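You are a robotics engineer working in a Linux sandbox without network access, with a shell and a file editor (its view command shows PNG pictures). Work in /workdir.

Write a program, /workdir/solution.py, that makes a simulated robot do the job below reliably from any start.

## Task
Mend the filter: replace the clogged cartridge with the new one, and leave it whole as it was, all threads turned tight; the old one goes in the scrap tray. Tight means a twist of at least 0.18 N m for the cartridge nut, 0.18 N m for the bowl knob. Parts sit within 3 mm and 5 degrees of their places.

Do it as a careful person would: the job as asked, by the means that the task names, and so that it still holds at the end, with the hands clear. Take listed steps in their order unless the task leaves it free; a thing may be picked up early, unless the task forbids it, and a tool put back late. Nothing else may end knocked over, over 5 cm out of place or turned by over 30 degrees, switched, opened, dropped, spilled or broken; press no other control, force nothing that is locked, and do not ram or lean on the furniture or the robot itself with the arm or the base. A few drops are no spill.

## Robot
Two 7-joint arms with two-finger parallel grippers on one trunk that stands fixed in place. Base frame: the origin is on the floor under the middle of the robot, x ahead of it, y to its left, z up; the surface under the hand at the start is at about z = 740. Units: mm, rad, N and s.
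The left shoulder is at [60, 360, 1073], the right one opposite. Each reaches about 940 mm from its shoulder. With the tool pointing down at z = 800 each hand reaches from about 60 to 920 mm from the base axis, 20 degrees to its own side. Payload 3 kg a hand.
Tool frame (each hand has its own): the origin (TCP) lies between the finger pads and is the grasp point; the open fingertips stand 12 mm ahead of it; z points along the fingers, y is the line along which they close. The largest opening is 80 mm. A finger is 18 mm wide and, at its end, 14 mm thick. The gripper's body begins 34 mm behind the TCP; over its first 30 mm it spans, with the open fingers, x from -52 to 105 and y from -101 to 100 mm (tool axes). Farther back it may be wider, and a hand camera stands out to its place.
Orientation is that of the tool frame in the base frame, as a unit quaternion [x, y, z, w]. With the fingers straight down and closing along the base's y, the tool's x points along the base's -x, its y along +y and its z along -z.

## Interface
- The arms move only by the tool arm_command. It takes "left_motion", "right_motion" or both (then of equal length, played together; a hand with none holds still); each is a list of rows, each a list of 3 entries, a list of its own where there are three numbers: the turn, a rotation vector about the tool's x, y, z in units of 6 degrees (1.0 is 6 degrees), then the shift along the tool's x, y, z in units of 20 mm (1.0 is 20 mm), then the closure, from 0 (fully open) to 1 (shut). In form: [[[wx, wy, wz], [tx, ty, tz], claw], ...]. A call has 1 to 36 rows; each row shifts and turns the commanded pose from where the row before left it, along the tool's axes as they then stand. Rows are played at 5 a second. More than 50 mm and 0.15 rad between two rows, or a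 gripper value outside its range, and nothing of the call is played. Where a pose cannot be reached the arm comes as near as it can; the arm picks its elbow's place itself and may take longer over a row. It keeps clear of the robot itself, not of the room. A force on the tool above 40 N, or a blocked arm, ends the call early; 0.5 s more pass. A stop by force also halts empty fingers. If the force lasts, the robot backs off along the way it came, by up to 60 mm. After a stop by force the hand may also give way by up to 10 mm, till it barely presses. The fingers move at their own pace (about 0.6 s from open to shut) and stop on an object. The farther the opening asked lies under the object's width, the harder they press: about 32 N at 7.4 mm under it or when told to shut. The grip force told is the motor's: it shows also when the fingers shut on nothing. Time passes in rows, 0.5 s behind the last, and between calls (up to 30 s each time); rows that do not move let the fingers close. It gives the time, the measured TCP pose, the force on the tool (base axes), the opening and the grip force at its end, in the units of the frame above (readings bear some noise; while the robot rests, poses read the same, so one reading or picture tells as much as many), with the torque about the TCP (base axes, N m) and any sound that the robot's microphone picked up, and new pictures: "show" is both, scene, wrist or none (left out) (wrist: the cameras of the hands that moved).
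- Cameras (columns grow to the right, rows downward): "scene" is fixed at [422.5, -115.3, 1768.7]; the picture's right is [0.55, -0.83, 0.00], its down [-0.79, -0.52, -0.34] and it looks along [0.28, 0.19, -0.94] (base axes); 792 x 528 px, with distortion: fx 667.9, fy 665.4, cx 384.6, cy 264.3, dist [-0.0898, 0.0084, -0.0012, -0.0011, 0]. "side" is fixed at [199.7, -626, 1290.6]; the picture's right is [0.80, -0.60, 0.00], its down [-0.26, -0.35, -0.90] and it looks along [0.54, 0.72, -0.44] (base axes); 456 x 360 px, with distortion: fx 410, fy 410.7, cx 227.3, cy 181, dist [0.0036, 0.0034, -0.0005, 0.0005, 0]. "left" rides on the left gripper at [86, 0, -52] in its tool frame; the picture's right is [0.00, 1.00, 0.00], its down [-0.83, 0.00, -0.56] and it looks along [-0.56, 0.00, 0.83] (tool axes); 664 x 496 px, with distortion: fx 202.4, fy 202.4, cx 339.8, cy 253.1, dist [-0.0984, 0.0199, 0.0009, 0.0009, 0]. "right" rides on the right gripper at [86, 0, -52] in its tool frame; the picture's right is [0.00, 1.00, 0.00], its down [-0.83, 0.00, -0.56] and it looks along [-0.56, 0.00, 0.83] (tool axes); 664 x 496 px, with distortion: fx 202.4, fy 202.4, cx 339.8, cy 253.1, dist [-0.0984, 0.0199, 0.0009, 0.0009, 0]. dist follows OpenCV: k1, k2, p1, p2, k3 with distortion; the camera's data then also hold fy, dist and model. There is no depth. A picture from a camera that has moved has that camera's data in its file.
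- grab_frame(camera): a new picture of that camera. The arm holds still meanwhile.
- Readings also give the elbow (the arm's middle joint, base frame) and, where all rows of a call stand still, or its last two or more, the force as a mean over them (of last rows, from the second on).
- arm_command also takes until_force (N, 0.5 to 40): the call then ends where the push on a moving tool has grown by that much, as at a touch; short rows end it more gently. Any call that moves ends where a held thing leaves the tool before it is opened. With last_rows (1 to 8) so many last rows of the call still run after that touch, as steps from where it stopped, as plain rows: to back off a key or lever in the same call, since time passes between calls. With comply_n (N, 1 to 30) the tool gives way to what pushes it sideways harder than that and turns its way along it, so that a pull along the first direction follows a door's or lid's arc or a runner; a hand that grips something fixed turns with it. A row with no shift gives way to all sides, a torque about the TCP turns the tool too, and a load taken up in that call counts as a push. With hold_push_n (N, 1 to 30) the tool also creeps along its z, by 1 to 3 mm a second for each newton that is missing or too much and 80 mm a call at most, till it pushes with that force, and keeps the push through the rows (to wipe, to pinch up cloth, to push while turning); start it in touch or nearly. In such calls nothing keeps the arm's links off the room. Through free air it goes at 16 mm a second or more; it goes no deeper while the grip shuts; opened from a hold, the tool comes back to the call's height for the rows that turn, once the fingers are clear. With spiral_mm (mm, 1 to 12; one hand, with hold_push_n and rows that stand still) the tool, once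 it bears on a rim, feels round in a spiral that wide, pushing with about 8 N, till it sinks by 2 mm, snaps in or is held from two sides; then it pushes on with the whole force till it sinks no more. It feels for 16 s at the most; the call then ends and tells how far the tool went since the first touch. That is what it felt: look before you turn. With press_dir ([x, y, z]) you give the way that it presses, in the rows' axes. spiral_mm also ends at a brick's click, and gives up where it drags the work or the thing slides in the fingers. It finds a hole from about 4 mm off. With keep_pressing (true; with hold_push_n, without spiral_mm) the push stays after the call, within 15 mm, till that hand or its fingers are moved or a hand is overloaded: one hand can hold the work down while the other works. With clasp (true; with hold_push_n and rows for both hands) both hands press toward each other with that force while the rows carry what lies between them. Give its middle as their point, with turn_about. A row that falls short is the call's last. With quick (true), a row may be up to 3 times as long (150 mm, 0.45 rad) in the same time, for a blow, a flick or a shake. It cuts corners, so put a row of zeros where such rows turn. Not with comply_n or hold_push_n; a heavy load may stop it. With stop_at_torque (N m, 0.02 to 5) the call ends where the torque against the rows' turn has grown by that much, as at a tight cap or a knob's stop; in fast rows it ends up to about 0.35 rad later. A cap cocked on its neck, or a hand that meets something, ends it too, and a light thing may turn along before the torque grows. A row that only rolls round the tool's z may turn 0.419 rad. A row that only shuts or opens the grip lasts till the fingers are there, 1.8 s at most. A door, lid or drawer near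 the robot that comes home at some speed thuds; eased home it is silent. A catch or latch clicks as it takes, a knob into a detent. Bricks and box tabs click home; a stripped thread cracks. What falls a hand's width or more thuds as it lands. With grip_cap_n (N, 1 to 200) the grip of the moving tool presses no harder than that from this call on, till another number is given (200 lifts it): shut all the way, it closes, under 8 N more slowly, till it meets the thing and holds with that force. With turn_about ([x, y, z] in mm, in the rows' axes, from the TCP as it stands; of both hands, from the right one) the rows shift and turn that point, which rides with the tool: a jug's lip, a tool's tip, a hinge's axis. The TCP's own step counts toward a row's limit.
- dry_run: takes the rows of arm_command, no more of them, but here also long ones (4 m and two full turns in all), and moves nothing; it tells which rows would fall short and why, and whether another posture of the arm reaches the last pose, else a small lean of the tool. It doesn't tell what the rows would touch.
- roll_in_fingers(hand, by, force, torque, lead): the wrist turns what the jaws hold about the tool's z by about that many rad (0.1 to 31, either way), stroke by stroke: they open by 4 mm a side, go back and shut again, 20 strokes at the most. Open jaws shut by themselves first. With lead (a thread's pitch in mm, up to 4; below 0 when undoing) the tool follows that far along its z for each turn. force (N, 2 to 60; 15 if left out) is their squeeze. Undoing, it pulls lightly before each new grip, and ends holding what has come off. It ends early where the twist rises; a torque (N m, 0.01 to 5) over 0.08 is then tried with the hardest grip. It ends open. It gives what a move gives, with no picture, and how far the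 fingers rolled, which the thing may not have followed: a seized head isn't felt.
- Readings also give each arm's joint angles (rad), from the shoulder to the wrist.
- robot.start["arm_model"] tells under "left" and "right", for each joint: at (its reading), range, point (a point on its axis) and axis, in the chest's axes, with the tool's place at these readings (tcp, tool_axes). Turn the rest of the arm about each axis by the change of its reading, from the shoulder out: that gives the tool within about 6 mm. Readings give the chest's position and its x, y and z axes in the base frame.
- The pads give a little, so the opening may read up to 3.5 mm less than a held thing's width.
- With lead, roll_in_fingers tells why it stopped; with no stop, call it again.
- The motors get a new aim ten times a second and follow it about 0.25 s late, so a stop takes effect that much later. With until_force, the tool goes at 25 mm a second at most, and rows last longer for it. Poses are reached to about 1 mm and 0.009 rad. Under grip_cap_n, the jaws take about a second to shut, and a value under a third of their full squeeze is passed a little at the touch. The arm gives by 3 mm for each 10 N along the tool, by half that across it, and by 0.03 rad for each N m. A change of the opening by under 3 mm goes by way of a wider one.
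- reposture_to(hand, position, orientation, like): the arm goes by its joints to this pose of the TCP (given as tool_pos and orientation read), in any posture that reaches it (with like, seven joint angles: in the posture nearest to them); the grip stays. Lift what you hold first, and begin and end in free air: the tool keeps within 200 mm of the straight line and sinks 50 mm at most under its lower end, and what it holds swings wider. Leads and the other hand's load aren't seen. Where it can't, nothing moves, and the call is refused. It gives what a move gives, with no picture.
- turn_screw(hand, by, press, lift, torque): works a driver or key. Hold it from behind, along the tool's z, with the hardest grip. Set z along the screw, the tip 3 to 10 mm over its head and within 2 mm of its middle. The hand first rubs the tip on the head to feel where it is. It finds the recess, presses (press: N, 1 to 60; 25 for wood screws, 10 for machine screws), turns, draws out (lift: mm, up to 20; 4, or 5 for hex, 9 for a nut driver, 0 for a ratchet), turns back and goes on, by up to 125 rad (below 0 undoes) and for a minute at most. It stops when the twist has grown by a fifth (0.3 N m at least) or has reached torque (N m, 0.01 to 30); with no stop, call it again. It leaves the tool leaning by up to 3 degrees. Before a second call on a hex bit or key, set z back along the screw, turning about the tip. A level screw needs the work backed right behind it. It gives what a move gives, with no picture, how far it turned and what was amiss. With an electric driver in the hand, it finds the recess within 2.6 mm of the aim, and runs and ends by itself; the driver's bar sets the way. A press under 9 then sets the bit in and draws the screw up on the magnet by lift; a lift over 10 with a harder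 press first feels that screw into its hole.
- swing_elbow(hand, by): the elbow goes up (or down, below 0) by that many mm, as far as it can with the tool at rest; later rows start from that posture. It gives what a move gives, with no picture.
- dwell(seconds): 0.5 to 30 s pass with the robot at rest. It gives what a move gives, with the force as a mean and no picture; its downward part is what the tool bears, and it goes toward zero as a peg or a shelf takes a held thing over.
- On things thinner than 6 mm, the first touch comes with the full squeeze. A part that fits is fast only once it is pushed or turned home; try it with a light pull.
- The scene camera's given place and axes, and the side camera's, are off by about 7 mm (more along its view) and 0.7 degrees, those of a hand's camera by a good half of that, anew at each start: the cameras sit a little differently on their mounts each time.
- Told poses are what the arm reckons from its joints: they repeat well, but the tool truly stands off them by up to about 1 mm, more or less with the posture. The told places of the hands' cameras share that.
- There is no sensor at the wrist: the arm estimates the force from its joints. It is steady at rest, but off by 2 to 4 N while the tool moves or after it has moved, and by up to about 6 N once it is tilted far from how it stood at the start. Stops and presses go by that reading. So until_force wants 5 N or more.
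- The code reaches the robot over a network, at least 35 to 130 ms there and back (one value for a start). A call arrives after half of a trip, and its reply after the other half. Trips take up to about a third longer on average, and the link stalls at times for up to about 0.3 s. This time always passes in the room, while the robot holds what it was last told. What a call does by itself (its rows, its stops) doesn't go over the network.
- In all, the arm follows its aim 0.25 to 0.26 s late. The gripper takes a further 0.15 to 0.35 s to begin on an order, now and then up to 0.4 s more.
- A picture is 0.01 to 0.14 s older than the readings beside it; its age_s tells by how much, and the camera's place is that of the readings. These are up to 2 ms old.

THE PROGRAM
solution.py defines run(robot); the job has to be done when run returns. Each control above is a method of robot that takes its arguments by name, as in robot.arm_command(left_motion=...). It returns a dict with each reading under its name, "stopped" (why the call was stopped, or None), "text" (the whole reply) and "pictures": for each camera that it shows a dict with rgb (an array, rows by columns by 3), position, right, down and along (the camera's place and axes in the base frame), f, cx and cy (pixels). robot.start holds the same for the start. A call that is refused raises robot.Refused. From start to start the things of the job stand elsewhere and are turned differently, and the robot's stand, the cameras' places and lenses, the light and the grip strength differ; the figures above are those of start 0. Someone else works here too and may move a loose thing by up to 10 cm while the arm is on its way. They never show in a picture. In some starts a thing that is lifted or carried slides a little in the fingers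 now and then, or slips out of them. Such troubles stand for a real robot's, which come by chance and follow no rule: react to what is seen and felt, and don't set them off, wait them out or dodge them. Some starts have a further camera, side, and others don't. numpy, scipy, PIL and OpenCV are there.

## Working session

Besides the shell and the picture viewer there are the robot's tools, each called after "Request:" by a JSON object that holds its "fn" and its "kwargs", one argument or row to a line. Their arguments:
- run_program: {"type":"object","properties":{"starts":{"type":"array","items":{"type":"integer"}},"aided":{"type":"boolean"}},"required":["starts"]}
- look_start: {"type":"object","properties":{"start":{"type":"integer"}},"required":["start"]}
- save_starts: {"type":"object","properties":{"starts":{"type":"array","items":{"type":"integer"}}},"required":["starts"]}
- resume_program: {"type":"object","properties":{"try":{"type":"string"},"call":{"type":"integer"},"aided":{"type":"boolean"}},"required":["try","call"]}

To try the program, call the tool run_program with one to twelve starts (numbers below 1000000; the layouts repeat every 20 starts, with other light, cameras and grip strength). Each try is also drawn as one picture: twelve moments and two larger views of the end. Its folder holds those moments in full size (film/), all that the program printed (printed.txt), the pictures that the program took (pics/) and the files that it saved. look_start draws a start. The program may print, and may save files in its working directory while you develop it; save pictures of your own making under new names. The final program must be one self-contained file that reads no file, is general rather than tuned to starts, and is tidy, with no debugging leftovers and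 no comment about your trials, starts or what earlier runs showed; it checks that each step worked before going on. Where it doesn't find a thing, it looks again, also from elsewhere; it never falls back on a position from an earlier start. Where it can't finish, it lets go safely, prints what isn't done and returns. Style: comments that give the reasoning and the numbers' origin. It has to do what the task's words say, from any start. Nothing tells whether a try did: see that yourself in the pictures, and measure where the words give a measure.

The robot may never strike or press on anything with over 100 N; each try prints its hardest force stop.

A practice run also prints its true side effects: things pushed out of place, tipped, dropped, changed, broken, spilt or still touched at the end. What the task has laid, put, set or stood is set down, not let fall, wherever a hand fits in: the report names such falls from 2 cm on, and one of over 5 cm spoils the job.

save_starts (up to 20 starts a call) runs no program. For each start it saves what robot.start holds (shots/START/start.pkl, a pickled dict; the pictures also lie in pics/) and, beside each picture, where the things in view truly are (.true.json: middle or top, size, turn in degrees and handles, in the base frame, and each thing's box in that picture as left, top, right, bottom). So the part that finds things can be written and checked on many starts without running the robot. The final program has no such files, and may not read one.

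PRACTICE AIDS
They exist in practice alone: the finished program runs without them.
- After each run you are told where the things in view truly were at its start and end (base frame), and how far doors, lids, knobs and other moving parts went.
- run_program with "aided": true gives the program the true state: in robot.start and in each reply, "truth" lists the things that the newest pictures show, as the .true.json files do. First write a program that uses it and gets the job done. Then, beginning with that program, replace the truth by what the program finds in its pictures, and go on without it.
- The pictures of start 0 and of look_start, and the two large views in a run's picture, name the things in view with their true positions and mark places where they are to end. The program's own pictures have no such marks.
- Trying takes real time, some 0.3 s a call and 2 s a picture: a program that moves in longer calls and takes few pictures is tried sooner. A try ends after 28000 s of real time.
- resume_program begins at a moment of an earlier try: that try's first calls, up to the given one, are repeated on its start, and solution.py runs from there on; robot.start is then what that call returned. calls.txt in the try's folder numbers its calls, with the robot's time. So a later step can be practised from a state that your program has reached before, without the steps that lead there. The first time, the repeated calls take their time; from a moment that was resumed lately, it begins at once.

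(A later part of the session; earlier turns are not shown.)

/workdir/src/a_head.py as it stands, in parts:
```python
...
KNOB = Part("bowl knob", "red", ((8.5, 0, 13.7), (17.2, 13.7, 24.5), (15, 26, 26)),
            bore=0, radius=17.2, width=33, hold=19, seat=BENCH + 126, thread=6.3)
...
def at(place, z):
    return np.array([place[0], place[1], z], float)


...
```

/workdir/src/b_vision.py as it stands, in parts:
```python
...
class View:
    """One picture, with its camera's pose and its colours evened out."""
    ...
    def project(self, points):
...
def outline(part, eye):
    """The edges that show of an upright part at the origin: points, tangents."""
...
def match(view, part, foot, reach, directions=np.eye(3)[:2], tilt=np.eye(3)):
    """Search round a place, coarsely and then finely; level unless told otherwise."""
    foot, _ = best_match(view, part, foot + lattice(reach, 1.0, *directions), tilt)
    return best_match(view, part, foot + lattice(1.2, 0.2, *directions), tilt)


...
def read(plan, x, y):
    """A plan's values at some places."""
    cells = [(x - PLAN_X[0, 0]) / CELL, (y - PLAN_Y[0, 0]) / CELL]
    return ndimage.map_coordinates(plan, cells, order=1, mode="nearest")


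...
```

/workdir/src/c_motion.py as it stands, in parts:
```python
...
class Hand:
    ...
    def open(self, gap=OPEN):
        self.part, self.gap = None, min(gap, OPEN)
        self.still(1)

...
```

```bash
cd /workdir; cat > dev.py <<'EOF'
import pickle,json,glob,time,sys,os
exec(open('/workdir/src/a_head.py').read()+open('/workdir/src/b_vision.py').read())
np.set_printoptions(precision=2,suppress=True,linewidth=170)
def log(*a): pass
def pic(f):
    d={k:(np.array(v) if isinstance(v,list) else v) for k,v in json.load(open(f[:-4]+'.json')).items()}
    d['rgb']=cv2.imread(f)[:,:,::-1].copy(); return d
def pics(run,cam='right'): return sorted(glob.glob(f'/workdir/runs/{run}/pics/*_{cam}.png'))
def zoom(v,p,c,size=300,tilt=np.eye(3),label=''):
    uv=v.project(outline(p,(v.eye-c)@tilt)[0]@tilt.T+c); lo=uv.min(0); hi=uv.max(0); sz=max(hi-lo)*1.5+10; sc=size/sz; o=(lo+hi)/2-sz/2
    im=cv2.warpAffine(np.clip(v.rgb,0,255).astype('u1')[:,:,::-1],np.array([[sc,0,-o[0]*sc],[0,sc,-o[1]*sc]]),(size,size),flags=cv2.INTER_CUBIC)
    for u in (uv-o)*sc: cv2.circle(im,tuple(np.round(u).astype(int)),1,(0,255,0),-1)
    cv2.putText(im,label,(3,14),0,0.45,(0,255,255),1)
    return im
def sheet(ims,cols,out='/workdir/v/a.png'):
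    while len(ims)%cols: ims.append(ims[0]*0)
    cv2.imwrite(out,np.vstack([np.hstack(ims[i:i+cols]) for i in range(0,len(ims),cols)]))
EOF
cat > t3.py <<'EOF'
from dev import *
ims=[]
for s,S in ((2,(650,-80)),(18,(700,70)),(3,(650,-80)),(6,(750,20))):
    for f in pics(f'013_start{s}')[2:6]+pics(f'013_start{s}','left')[3:5]:
        v=View(pic(f)); c,sc=match(v,KNOB,at(S,866),20); print(f[-25:],c-at(S,866),sc); ims.append(zoom(v,KNOB,c,250,label=f'{s} {sc:.2f}'))
    while len(ims)%6: ims.append(ims[0]*0)
sheet(ims,6)
EOF
python3 t3.py; head -32 runs/013_start2/printed.txt | cut -c1-150
```

```text
start2/pics/008_right.png [-2.6  1.2  0. ] 0.7394337141599074
start2/pics/010_right.png [-5.2 -1.   0. ] 0.5190591258227357
start2/pics/013_right.png [ 5.  -0.4  0. ] 0.4998329061510976
start2/pics/015_right.png [-14.8   2.2   0. ] 0.37476741706658045
_start2/pics/022_left.png [-9.  -2.4  0. ] 0.7002755006570156
tart18/pics/009_right.png [-1.4  1.6  0. ] 0.8052809800044057
tart18/pics/011_right.png [-1.   0.4  0. ] 0.7713578526136379
tart18/pics/014_right.png [0.8 1.6 0. ] 0.7286595165975079
tart18/pics/016_right.png [-15.4   2.6   0. ] 0.2984444703016625
start18/pics/023_left.png [ -2.6 -19.    0. ] 0.15691848248891055
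start3/pics/009_right.png [-1.  -1.4  0. ] 0.7996988623131364
start3/pics/011_right.png [-0.2 -1.   0. ] 0.7775019326754493
start3/pics/014_right.png [-0.2 -1.   0. ] 0.7387706982486456
start3/pics/016_right.png [ 0.4 -0.6  0. ] 0.5329481311222029
_start3/pics/025_left.png [ 3.6 -1.6  0. ] 0.8482244897945982
_start3/pics/027_left.png [ 3.2 -1.2  0. ] 0.788419743425446
start6/pics/009_right.png [2.6 2.6 0. ] 0.818904983275502
start6/pics/011_right.png [-3.2  0.6  0. ] 0.773526638807109
start6/pics/014_right.png [2.8 0.4 0. ] 0.7288354257373358
start6/pics/016_right.png [1.  2.6 0. ] 0.5662745836230675
_start6/pics/025_left.png [ 1.  -0.2  0. ] 0.8880161763395347
_start6/pics/027_left.png [ 2.2 -1.2  0. ] 0.8019181664896086
        T: new cartridge [699.0, 123.0, 766.0] yaw -84.0 tilt 0 ; filter bowl [650.0, -80.0, 818.0] yaw -90.0 tilt 0 ; cartridge nut [650.0, -80.0, 83
1 [2.7] arm_ [10] l p [359.1, 349.9, 1039.9] yl -0.00 -0.002 F [-0.4, -0.1, 0.9] Mz -0.09 op 80.0 0.1 q67 [1.084, 0.068] 
2 [4.7] arm_ [7] r p [360.1, -350.0, 1039.1] yl 0.00 -0.002 F [0.3, 1.3, 1.3] Mz 0.03 op 80.0 0.0 q67 [1.079, 0.017] 
3 grab_frame ['left']
4 grab_frame ['right']
5 grab_frame ['scene']
6 [10.1] arm_ [15] r p [665.9, -71.4, 984.5] yl 0.00 -0.000 F [-0.9, 0.0, 1.3] Mz 0.17 op 80.0 0.1 q67 [1.03, 0.525] 
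        T: filter leaflet [905.0, -70.0, 873.0] yaw -76.0 tilt 0
7 grab_frame ['right']
8 [14.5] arm_ [18] r p [648.6, -77.5, 915.5] yl 2.09 -0.003 F [1.8, 0.8, 0.9] Mz 0.14 op 80.0 0.1 q67 [0.901, -1.414] 
9 grab_frame ['right']
10 [20.4] arm_ [26] r p [648.7, -78.3, 915.6] yl -1.05 -0.003 F [-0.7, -0.1, 0.0] Mz 0.06 op 80.0 0.1 q67 [0.85, 1.51] 
11 grab_frame ['right']
12 [23.1] arm_ [10] r p [649.0, -77.9, 890.9] yl 0.00 -0.000 F [-0.1, 0.6, 0.9] Mz 0.12 op 80.0 0.1 q67 [0.812, 0.538] 
13 grab_frame ['right']
NOT DONE: the views of the filter do not agree
14 grab_frame ['left']
15 grab_frame ['right']
16 [24.6] arm_ [2] r p [648.6, -78.3, 931.7] yl -0.00 0.000 F [-0.8, 2.5, -0.4] Mz 0.07 op 80.0 0.0 q67 [0.888, 0.527] 
17 [28.2] arm_ [15] r p [359.6, -349.3, 1039.6] yl -0.00 0.000 F [-0.7, 1.6, 0.7] Mz 0.26 op 80.0 0.0 q67 [1.082, 0.024] 
18 grab_frame ['scene']
19 grab_frame ['left']
20 grab_frame ['right']
                                                                                                                                                      
cpu 2.5672396419999997
```

View /workdir/v/a.png

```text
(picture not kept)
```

```bash
cd /workdir && cat build.sh && wc -l src/*.py && cat src/a_head.py src/b_vision.py
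```

```text
#!/bin/bash
cd /workdir; cat src/a_head.py src/b_vision.py src/c_motion.py src/d_job.py src/z_dev.py > solution.py; python3 -m pyflakes solution.py 2>/dev/null; python3 -c "import solution"
   97 src/a_head.py
  264 src/b_vision.py
  142 src/c_motion.py
  373 src/d_job.py
   52 src/z_dev.py
  928 total
"""Replace the cartridge of the vacuum filter.

The leaflet's order on the head's stud is: cartridge, nut, bowl, knob.  The
right hand takes these off, stands the good ones on the bench and the clogged
cartridge in the scrap tray; the left hand fits the new cartridge; the right
hand puts the rest back and tightens both threads.

Units are mm, rad, N and N m, in the base frame.  A part's place is always the
middle of its foot.
"""
import math
import re
from dataclasses import dataclass, replace

import cv2
import numpy as np
from scipy import ndimage
from scipy.optimize import least_squares
from scipy.spatial.transform import Rotation

# ------------------------------------------------------------------ the things

BENCH = 740.0                # given with the robot
STUD_TIP = BENCH + 137.0     # a 107 mm stud on a head 30 mm high
PORT_RADIUS, PORT_Z = 68.0, BENCH + 18.0     # the head's two brass ports
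TRAY_FLOOR, TRAY_RIM = BENCH + 4.0, BENCH + 35.0
PITCH = 1.0                  # of both threads
UP = np.array([0.0, 0.0, 1.0])


@dataclass(frozen=True)
class Part:
    """A round part, with its measures taken from its foot."""
    name: str
    colour: str      # of its top
    drums: tuple     # its opaque cylinders: (radius, from, to), upward
    bore: float      # radius of the hole in its top, 0 for none
    radius: float    # over all
    width: float     # between the fingers
    hold: float      # height of the TCP in a good grip
    seat: float      # z of its foot in the whole filter
    thread: float = 0.0      # how far over its seat it comes off its thread
    lean: float = 0.0        # of the hand that holds it

    @property
    def height(self):
        return self.drums[-1][2]

    @property
    def top_radius(self):
        return self.drums[-1][0]


# The fingertips stand 12 mm ahead of the TCP: 'hold' keeps them 2 mm over the
# bowl's dome and the nut's flange.  The stud stands 55 mm out of a cartridge,
# more than the fingers are long, so there the hand leans to let it pass.
KNOB = Part("bowl knob", "red", ((8.5, 0, 13.7), (17.2, 13.7, 24.5), (15, 26, 26)),
            bore=0, radius=17.2, width=33, hold=19, seat=BENCH + 126, thread=6.3)
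BOWL = Part("filter bowl", "black", ((18.7, 77.5, 96),),
            bore=3.5, radius=43, width=38, hold=94, seat=BENCH + 30)
NUT = Part("cartridge nut", "brass", ((19.8, 1, 2.2), (14.3, 2.2, 16)),
           bore=4.9, radius=20, width=28, hold=17, seat=BENCH + 82, thread=6.3)
NEW = Part("new cartridge", "steel", ((27.3, 0, 52),),
           bore=11.6, radius=27.5, width=54, hold=42, seat=BENCH + 30, lean=0.7)
OLD = replace(NEW, name="clogged cartridge")


class Trouble(Exception):
    """A step has failed."""


class Slipped(Trouble):
    """The part has left the fingers."""


def at(place, z):
    return np.array([place[0], place[1], z], float)


def level(angle):
    """The level direction at this angle from the x axis."""
    return np.stack([np.cos(angle), np.sin(angle), 0 * angle], -1)


def apart(a, b):
    """Distance seen from above."""
    return math.hypot(a[0] - b[0], a[1] - b[1])


def turn(rotvec):
    return Rotation.from_rotvec(rotvec).as_matrix()


def ramp(x, low, high):
    return np.clip((x - low) / (high - low), 0.0, 1.0)


# ---------------------------------------------------------------------- seeing

CELL = 2.0      # of the plan of the bench, which covers what the arms reach
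PLAN_X, PLAN_Y = np.meshgrid(np.arange(200.0, 1050.0, CELL),
                             np.arange(-640.0, 600.0, CELL), indexing="ij")
BENCH_RGB = np.array([100.0, 118.0, 130.0])


class View:
    """One picture, with its camera's pose and its colours evened out."""

    def __init__(self, picture, mount=np.zeros(6)):
        self.picture = picture
        self.set_mount(mount)
        # Exposure and colour cast differ, so the bench serves as the grey card:
        # it is the bluer half of what shows where the bench top lies.
        rgb = picture["rgb"].astype(np.float32)
        floor = np.dstack([PLAN_X, PLAN_Y, 0 * PLAN_X + BENCH])[40:300:6, ::6]
        uv = self.project(floor.reshape(-1, 3))
        shown = self.sample(rgb, uv[self.inside(uv)])
        blue = (shown[:, 2] - shown[:, 0]) / (shown.sum(1) + 30)
        self.rgb = rgb * (BENCH_RGB / np.median(shown[blue >= np.median(blue)], 0)).astype(np.float32)
        # Edges are taken from log brightness and two chroma channels, so that
        # those in the hand's shadow count like the others.
        r, g, b = cv2.split(np.log(cv2.GaussianBlur(self.rgb, (0, 0), 0.8) + 25))
        tones = np.dstack([(r + g + b) / 3, 1.5 * (r - g), 1.5 * (g - b)])
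        self.slopes = [cv2.Sobel(tones, -1, dx, 1 - dx, scale=0.125) for dx in (1, 0)]

    def set_mount(self, mount):
        """Correct the told pose by a shift and a turn in the camera's axes."""
        axes = np.column_stack([self.picture[k] for k in ("right", "down", "along")])
        self.eye = np.asarray(self.picture["position"], float) + axes @ mount[:3]
        self.axes = axes @ turn(mount[3:])

    def project(self, points):
        pic = self.picture
        x, y, z = np.moveaxis((points - self.eye) @ self.axes, -1, 0)
        # The lens model holds only within the field of view.
        unseen = np.hypot(x, y) > z * 1.1 * pic["rgb"].shape[1] / pic["f"]
        x, y = x / np.maximum(z, 1), y / np.maximum(z, 1)
        k1, k2, p1, p2, k3 = pic.get("dist", np.zeros(5))
        rr = x * x + y * y
        gain = 1 + rr * (k1 + rr * (k2 + rr * k3))
        u = pic["f"] * (x * gain + 2 * p1 * x * y + p2 * (rr + 2 * x * x)) + pic["cx"]
        v = pic.get("fy", pic["f"]) * (y * gain + p1 * (rr + 2 * y * y) + 2 * p2 * x * y) + pic["cy"]
        return np.where(unseen[..., None], -99.0, np.stack([u, v], -1))

    def inside(self, uv):
        return np.all((uv >= 0) & (uv <= np.array(self.picture["rgb"].shape[1::-1]) - 1), -1)

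    @staticmethod
    def sample(image, uv):
        grid = uv.reshape(-1, uv.shape[-2], 2).astype(np.float32)
        return cv2.remap(image, grid, None, cv2.INTER_LINEAR).reshape(uv.shape[:-1] + (-1,))

    def colours(self, points):
        return self.sample(self.rgb, self.project(points))

    def plan(self, z):
        """The picture redrawn from above; it is true for what lies at height z."""
        return self.colours(np.dstack([PLAN_X, PLAN_Y, 0 * PLAN_X + z]))

    def across(self, points, tangents):
        """Pixels of points on an outline, and the outline's normals there."""
        uv = self.project(points)
        along = self.project(points + 0.2 * tangents) - uv
        along /= np.linalg.norm(along, axis=-1, keepdims=True) + 1e-9
        return uv, along[..., ::-1] * [1, -1]

    def edge(self, uv, normals):
        """How plain an edge crosses the normals at these pixels, from 0 to 1."""
        slope = sum(self.sample(s, uv) * normals[..., i, None] for i, s in enumerate(self.slopes))
        power = (slope ** 2).sum(-1)
        return np.sqrt(power / (power + 0.08 ** 2))      # grain is about 0.01


def likeness(rgb, colour):
    """How well evened-out pixels match a colour, from 0 to 1."""
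    light = rgb.sum(-1) / 3
    red = (rgb[..., 0] - rgb[..., 1]) / (3 * light + 20)
    yellow = (rgb[..., 1] - rgb[..., 2]) / (3 * light + 20)
    plain = ramp(np.hypot(red, yellow), 0.10, 0.07) * (light > 0)
    if colour == "red":
        return ramp(red - 1.5 * np.maximum(yellow, 0), 0.03, 0.09)
    if colour == "brass":
        return ramp(yellow, 0.05, 0.11) * ramp(red, 0.0, 0.04)
    if colour == "black":
        return plain * ramp(light, 110, 85)
    if colour == "bench":
        return ramp(red + yellow, -0.015, -0.04) * ramp(light, 45, 65)
    return plain      # steel mirrors the room, so it may be of any brightness


def outline(part, eye):
    """The edges that show of an upright part at the origin: points, tangents."""
    out = level(np.linspace(0, 2 * np.pi, 48, endpoint=False))
    around = np.cross(UP, out)
    edges = []
    for radius, low, high in part.drums:
        near = out @ eye > radius
        edges.append((radius * out + high * UP, around))
        if near.any() and high > low:
            edges.append((radius * out[near] + low * UP, around[near]))
            spread = math.acos(radius / math.hypot(eye[0], eye[1]))
            for a in math.atan2(eye[1], eye[0]) + np.array([-spread, spread]):
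                flank = np.outer(np.arange(low + 2, high, 5), UP) + radius * level(a)
                edges.append((flank, 0 * flank + UP))
    if part.bore:
        edges.append((part.bore * out[::2] + part.height * UP, around[::2]))
    if part is BOWL:      # its rim shows all round through the clear wall
        edges.append(((part.radius - 0.5) * out + UP, around))
    points, tangents = map(np.concatenate, zip(*edges))
    shown = ~hidden(part, points, eye)
    return points[shown], tangents[shown]


def hidden(part, points, eye):
    """Which points an upright part at the origin hides from an eye above it."""
    ray = eye - points
    nearest = -(points[:, :2] * ray[:, :2]).sum(1) / ((ray[:, :2] ** 2).sum(1) + 1e-9)
    result = np.zeros(len(points), bool)
    for radius, low, high in part.drums:
        enter = np.maximum((low - points[:, 2]) / ray[:, 2], 0)
        leave = (high - 0.3 - points[:, 2]) / ray[:, 2]
        passing = points + ray * np.clip(nearest, enter, leave)[:, None]
        result |= (leave > enter) & (np.hypot(*passing[:, :2].T) < radius - 0.3)
    return result


def lattice(reach, step, *directions):
    """All sums of multiples of step, up to reach, along the directions."""
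    ticks = step * np.arange(-round(reach / step), round(reach / step) + 1)
    return np.stack(np.meshgrid(*[ticks] * len(directions)), -1).reshape(-1, len(directions)) @ directions


def top_face(part):
    """Points on the part's top, between its bore and its rim."""
    radius = 0.25 * part.bore + 0.75 * part.top_radius
    return radius * level(np.linspace(0, 2 * np.pi, 16, endpoint=False)) + part.height * UP


def best_match(view, part, feet, tilt=np.eye(3)):
    """The one of these places where outline and colour fit best, and how well."""
    points, tangents = outline(part, (view.eye - feet.mean(0)) @ tilt)
    edges = view.edge(*view.across(feet[:, None] + points @ tilt.T, tangents @ tilt.T))
    colour = likeness(view.colours(feet[:, None] + top_face(part) @ tilt.T), part.colour)
    scores = edges.mean(1) * (0.5 + 0.5 * colour.mean(1))
    return feet[scores.argmax()], scores.max()


def match(view, part, foot, reach, directions=np.eye(3)[:2], tilt=np.eye(3)):
    """Search round a place, coarsely and then finely; level unless told otherwise."""
    foot, _ = best_match(view, part, foot + lattice(reach, 1.0, *directions), tilt)
    return best_match(view, part, foot + lattice(1.2, 0.2, *directions), tilt)


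def ring_mean(plan, inner, outer):
    """At each cell of a plan, its mean over a ring round that cell."""
    ticks = CELL * np.arange(-round(outer / CELL), round(outer / CELL) + 1)
    radius = np.hypot(*np.meshgrid(ticks, ticks))
    kernel = ((radius >= inner) & (radius <= outer)).astype(np.float32)
    return cv2.filter2D(plan.astype(np.float32), -1, kernel / kernel.sum())


def distances(place):
    """A plan of the distance to a place."""
    return np.hypot(PLAN_X - place[0], PLAN_Y - place[1])


def depth_in(mask):
    """A plan of how far each cell lies inside a mask."""
    return CELL * ndimage.distance_transform_edt(mask)


def read(plan, x, y):
    """A plan's values at some places."""
    cells = [(x - PLAN_X[0, 0]) / CELL, (y - PLAN_Y[0, 0]) / CELL]
    return ndimage.map_coordinates(plan, cells, order=1, mode="nearest")


def peaks(score, count):
    """Places of a plan's highest summits."""
    cells = np.argwhere((score == ndimage.maximum_filter(score, 11)) & (score > 0.01))
    cells = sorted(map(tuple, cells), key=lambda cell: -score[cell])[:count]
    return [np.array([PLAN_X[cell], PLAN_Y[cell]]) for cell in cells]


def find_filter(views):
    """The stud's place: a red disc at the knob's height, between two brass ports.

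    The leaflet shows the like, but not at heights on which the views agree."""
    knob, brass = 0, 0
    for view in views:
        red = likeness(view.plan(KNOB.seat + 22), "red")
        knob += ring_mean(red, 0, 15) * (1 - ring_mean(red, 22, 36)) ** 2
        brass += ring_mean(likeness(view.plan(PORT_Z), "brass"), 0, 12)
    ports = 0
    for angle in np.arange(0, np.pi, np.pi / 18):
        step = np.round(PORT_RADIUS / CELL * np.array([np.cos(angle), np.sin(angle)])).astype(int)
        ports = np.maximum(ports, np.roll(brass, step, (0, 1)) * np.roll(brass, -step, (0, 1)))
    score = knob * np.sqrt(np.maximum(ports, 0))
    return peaks(score, 1)[0] if score.max() > 0.3 else None


def find_tray(view):
    """The middle of the scrap tray, a red patch of 140 by 130 mm."""
    red = likeness(view.plan(TRAY_RIM - 8), "red") > 0.5
    red = cv2.morphologyEx(red.astype(np.uint8), cv2.MORPH_CLOSE, np.ones((3, 3)))
    for contour in cv2.findContours(red, cv2.RETR_EXTERNAL, cv2.CHAIN_APPROX_SIMPLE)[0]:
        (column, row), sides, _ = cv2.minAreaRect(contour)
        if 115 < CELL * min(sides) and CELL * max(sides) < 175 \
                and cv2.contourArea(contour) > 0.6 * sides[0] * sides[1]:
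            return np.array([PLAN_X[0, 0] + CELL * row, PLAN_Y[0, 0] + CELL * column])
    return None


def bare_bench(views):
    """The cells of the plan where any of the views shows the bench itself."""
    return np.max([ring_mean(likeness(view.plan(BENCH), "bench"), 0, 6) for view in views], 0) > 0.5


def find_upright(view, part, allowed, floor=BENCH):
    """Where the part most likely stands, within a mask of the plan: its foot, and a score."""
    plan = view.plan(floor + part.height)
    tones = np.log(cv2.GaussianBlur(plan, (0, 0), 0.7) + 25)
    slope_x, slope_y = (cv2.Sobel(tones, -1, dx, 1 - dx, scale=0.125) for dx in (0, 1))
    rims = 0
    radii = [r for r in (part.top_radius, part.bore) if r > 5 * CELL]
    for angle in np.arange(0, 2 * np.pi, np.pi / 12):
        out = np.array([np.cos(angle), np.sin(angle)])
        edge = np.minimum(np.linalg.norm(slope_x * out[0] + slope_y * out[1], axis=-1), 0.15)
        for radius in radii:
            rims += np.roll(edge, -np.round(radius / CELL * out).astype(int), (0, 1))
    colour = ring_mean(likeness(plan, part.colour), part.bore + 2, part.top_radius - 2)
    if floor == BENCH:      # the parts drawn on the leaflet have no bench round them
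        allowed = allowed & (ring_mean(likeness(plan, "bench"), part.radius + 8, part.radius + 30) > 0.3)
    found = [match(view, part, at(place, floor), 4) for place in peaks(rims * colour * allowed, 6)]
    return max(found, key=lambda item: item[1], default=(None, 0.0))


def calibrate(views, stud, doubt):
    """A hand camera's mounting error and the stud's place, from views of the seated knob.

    The error turns with the hand and the stud doesn't, so views from several
    sides tell the two apart.  doubt is how far off the given place may be."""
    spread = np.array([3.0] * 3 + [0.005] * 3 + [doubt] * 2)      # as told of the mounts
    middle = 20 * UP      # of the knob's head

    def misses(x, pixels):
        for view in views:
            view.set_mount(x[:6])
        knob = at(stud + x[6:], KNOB.seat) + middle
        return np.concatenate([x / spread] + [(view.project(knob) - pixel) / 0.7
                                              for view, pixel in zip(views, pixels)])

    x = np.zeros(8)
    for reach in (doubt + 14, 3):
        pixels = [view.project(match(view, KNOB, at(stud + x[6:], KNOB.seat), reach)[0] + middle)
                  for view in views]
        x = least_squares(misses, x, x_scale=spread, args=(pixels,)).x
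        worst = abs(misses(x, pixels)).max()
    if worst > 5:
        raise Trouble("the views of the filter do not agree")
    return x[:6], stud + x[6:]
```

```bash
cd /workdir && cat src/c_motion.py src/z_dev.py dev.py
```

```text
# ---------------------------------------------------------------------- moving

OPEN = 80.0      # the largest opening
TOUCH = 7.0      # the least push that stands out from the arm's force estimate


def facing(yaw, lean):
    """Tool axes: fingers down, leant so that the camera rises, and turned by yaw."""
    return Rotation.from_euler("ZY", [yaw, lean]).as_matrix() @ np.diag([-1.0, 1.0, -1.0])


class Hand:
    """One arm.  Its poses are (position, yaw, lean), with yaw counted through full turns."""

    def __init__(self, robot, side):
        self.robot, self.side = robot, side
        self.sign = 1 if side == "left" else -1
        self.shoulder = np.array([60.0, 360.0 * self.sign])
        self.mount = np.zeros(6)      # the camera's mounting error
        self.gap = OPEN
        self.part = None              # what the fingers hold,
        self.offset = np.zeros(3)     # and its foot in the tool's axes
        self.note(robot.start)

    def bearing(self, place):
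        return math.atan2(place[1] - self.shoulder[1], place[0] - self.shoulder[0])

    def yaws(self, place):
        """The yaws that the last joint allows at a place, less a margin."""
        low, high = self.robot.start["arm_model"][self.side]["range"][6]
        return self.bearing(place) + self.sign * np.arange(low + 0.15, high - 0.1, 0.1)

    def note(self, reply, aim=None):
        """Take in a reply; aim is the pose that its rows led to, if all were played."""
        self.position = np.array(reply[self.side + "_tool_pos"], float)
        self.axes = Rotation.from_quat(reply[self.side + "_orientation"]).as_matrix()
        self.opening = reply[self.side + "_opening"]
        self.twist = reply[self.side + "_moment"][2]
        # Rows count from the commanded pose, which is not told.  The arm sticks
        # within 1 mm of it, so the mean of aim and reading is the best guess.
        self.aim, self.aim_axes = self.position, self.axes
        if aim is not None:
            self.aim = (self.position + aim[0]) / 2
            self.aim_axes = Rotation.from_matrix([self.axes, aim[1]]).mean().as_matrix()
        wound = self.bearing(self.position) + self.sign * reply[self.side + "_joint angles"][6]
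        self.yaw = wound + math.remainder(
            math.atan2(-self.aim_axes[0, 1], self.aim_axes[1, 1]) - wound, math.tau)
        self.lean = math.atan2(self.aim_axes[2, 0], -self.aim_axes[2, 2])
        if self.part and self.opening < self.part.width - 8:
            part, self.part = self.part, None
            raise Slipped(f"the {part.name} has slipped out of the fingers")

    @property
    def foot(self):
        """Of the held part."""
        return self.position + self.axes @ self.offset

    def rows(self, poses, step, swing):
        """Rows that lead through the poses, each with the aim at its end."""
        position, axes, yaw, lean = self.aim, self.aim_axes, self.yaw, self.lean
        for pose in poses:
            count = math.ceil(max(np.linalg.norm(pose[0] - position) / step,
                                  math.hypot(pose[1] - yaw, pose[2] - lean) / swing, 1))
            roll = Rotation.from_matrix(facing(yaw, lean).T @ axes).as_rotvec()
            shift = (pose[0] - position) / count
            for share in np.arange(1, count + 1) / count:
                after = facing(yaw + share * (pose[1] - yaw), lean + share * (pose[2] - lean)) \
                    @ turn((1 - share) * roll)
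                spin = Rotation.from_matrix(axes.T @ after).as_rotvec()
                row = [(spin / math.radians(6)).tolist(), (shift @ axes / 20).tolist(), 1 - self.gap / OPEN]
                position, axes = position + shift, after
                yield row, (position, axes)
            yaw, lean = pose[1:]

    def play(self, steps, **options):
        """Play rows; True if they were stopped."""
        for first in range(0, len(steps), 36):
            rows, aims = zip(*steps[first:first + 36])
            reply = self.robot.arm_command(**{self.side + "_motion": list(rows)}, **options)
            short = "out of reach" in reply["text"]
            followed = not (short or reply["stopped"] or "hold_push_n" in options)
            self.note(reply, aims[-1] if followed else None)
            if short and not reply["stopped"]:
                raise Trouble(f"the {self.side} hand cannot reach {np.round(aims[-1][0])}")
            if reply["stopped"]:
                return True
        return False

    def still(self, count, **options):
        row = [[0, 0, 0], [0, 0, 0], 1 - self.gap / OPEN]
        return self.play([(row, (self.aim, self.aim_axes))] * count, **options)

    def go(self, *poses, step=30):
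        """Through free air."""
        if self.play(list(self.rows(poses, step, 0.13))):
            raise Trouble(f"the {self.side} hand was stopped on its way")

    def feel(self, pose, step=3):
        """Slowly toward a pose; True if the hand touched something first."""
        return self.play(list(self.rows([pose], step, 0.05)), until_force=TOUCH)

    def rise(self, z, step=30):
        if self.position[2] < z - 1:
            self.go((at(self.aim, z), self.yaw, self.lean), step=step)

    def reaches(self, *poses):
        rows = [row for row, _ in self.rows(poses, 150, 0.4)]
        return "fall short" not in self.robot.dry_run(**{self.side + "_motion": rows})["text"]

    def open(self, gap=OPEN):
        self.part, self.gap = None, min(gap, OPEN)
        self.still(1)

    def shut(self, part):
        """Close the fingers, and check by their opening that the part is between them."""
        self.gap = 0.0
        self.still(1)
        if abs(self.opening - part.width) > 3.5:      # the pads' give
            raise Trouble(f"the fingers closed to {self.opening} mm, not on the {part.name}")

    def roll(self, **options):
        """Turn a thread: how far the fingers rolled, and why they stopped."""
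        reply = self.robot.roll_in_fingers(hand=self.side, **options)
        self.note(reply)
        why = reply["stopped"] or ""
        self.gap = 0.0 if "still held" in why else self.opening
        return float(re.search(r"fingers rolled: (\S+)", reply["text"]).group(1)), why

    def look(self):
        return View(self.robot.grab_frame(camera=self.side)["pictures"][self.side], self.mount)


def hand_points(gap):
    """Points on the fingers, the gripper's body with its camera, and the wrist (tool axes)."""
    fingers = [(x, side * (gap / 2 + thick), z) for x in (-9, 9) for side in (-1, 1)
               for thick, z in ((0, 12), (14, 12), (30, -20))]
    body = [(x, y, z) for x in np.linspace(-52, 105, 7) for y in np.linspace(-101, 101, 9)
            for z in (-34, -100) if x < 55 or abs(y) < 55]
    wrist = 130 * level(np.arange(0, math.tau, 0.5)) - 207 * UP
    return np.concatenate([fingers, body, wrist])



# ================================================================= DEV ONLY
import time as _time, traceback as _tb
np.set_printoptions(precision=2, suppress=True, linewidth=200)
def log(*a):
    print("   ##", *[round(float(x), 2) if isinstance(x, (float, np.floating)) else x for x in a])

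class _Spy:
    def __init__(s, robot):
        s._r = robot; s.start = robot.start; s.Refused = robot.Refused; s._seen = {}; s._n = 0
        s._truth(robot.start, None)
    def _truth(s, o, tcp):
        out = []
        for t in o.get("truth") or []:
            if "centre" not in t: continue
            key = (tuple(t["centre"]), t.get("tilt"), t.get("yaw"))
            if s._seen.get(t["name"]) != key:
                s._seen[t["name"]] = key
                rel = "" if tcp is None or np.linalg.norm(np.array(t["centre"]) - tcp) > 70 else " rel " + str(np.round(np.array(t["centre"]) - tcp, 1).tolist())
                out.append(f"{t['name']} {t['centre']} yaw {t.get('yaw')} tilt {t.get('tilt')}{rel}")
        if out: print("        T:", " ; ".join(out))
    def __getattr__(s, name):
        f = getattr(s._r, name)
        def call(**k):
            o = f(**k); s._n += 1
            side = k.get("hand") or ("left" if "left_motion" in k else "right")
            opts = {a: (len(b) if a.endswith("motion") else round(b, 2) if isinstance(b, float) else b) for a, b in k.items() if a != "press_dir"}
            ex = " | ".join(l for l in o["text"].split("\n") if not l.startswith(("left_", "right_", "chest", "clock", "truth", "left joints", "right joints")))
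            ex = ex.replace("; the commanded pose now lies on the row's line, as far along as the tool got", "").replace("the force on the tool changed by as much as was asked", "TOUCH")
            tcp = None
            if side + "_tool_pos" in o:
                g = lambda q: o[side + "_" + q]
                tcp = np.array(g("tool_pos")); R = Rotation.from_quat(g("orientation")).as_matrix()
                print(f"{s._n} [{o['clock']}] {name[:4]} {list(opts.values())} {side[0]} p", g("tool_pos"), "yl %.2f %.3f" % (math.atan2(-R[0, 1], R[1, 1]), math.atan2(R[2, 0], -R[2, 2])),
                      "F", g("wrist_force"), "Mz", g("moment")[2], "op", g("opening"), g("grasp_force"), "q67", g("joint angles")[5:], ex[:300])
            elif name == "dry_run":
                if "short" in ex: print(s._n, "dry", ex[:170])
            else:
                print(s._n, name, list(k.values()))
            s._truth(o, tcp)
            return o
        return call

_run = run
def run(robot):
    t = _time.process_time()
    try:
        _run(_Spy(robot))
    except Exception:
        print("CRASH", _tb.format_exc())
    print("cpu", _time.process_time() - t)
import pickle,json,glob,time,sys,os
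exec(open('/workdir/src/a_head.py').read()+open('/workdir/src/b_vision.py').read())
np.set_printoptions(precision=2,suppress=True,linewidth=170)
def log(*a): pass
def pic(f):
    d={k:(np.array(v) if isinstance(v,list) else v) for k,v in json.load(open(f[:-4]+'.json')).items()}
    d['rgb']=cv2.imread(f)[:,:,::-1].copy(); return d
def pics(run,cam='right'): return sorted(glob.glob(f'/workdir/runs/{run}/pics/*_{cam}.png'))
def zoom(v,p,c,size=300,tilt=np.eye(3),label=''):
    uv=v.project(outline(p,(v.eye-c)@tilt)[0]@tilt.T+c); lo=uv.min(0); hi=uv.max(0); sz=max(hi-lo)*1.5+10; sc=size/sz; o=(lo+hi)/2-sz/2
    im=cv2.warpAffine(np.clip(v.rgb,0,255).astype('u1')[:,:,::-1],np.array([[sc,0,-o[0]*sc],[0,sc,-o[1]*sc]]),(size,size),flags=cv2.INTER_CUBIC)
    for u in (uv-o)*sc: cv2.circle(im,tuple(np.round(u).astype(int)),1,(0,255,0),-1)
    cv2.putText(im,label,(3,14),0,0.45,(0,255,255),1)
    return im
def sheet(ims,cols,out='/workdir/v/a.png'):
    while len(ims)%cols: ims.append(ims[0]*0)
    cv2.imwrite(out,np.vstack([np.hstack(ims[i:i+cols]) for i in range(0,len(ims),cols)]))
```

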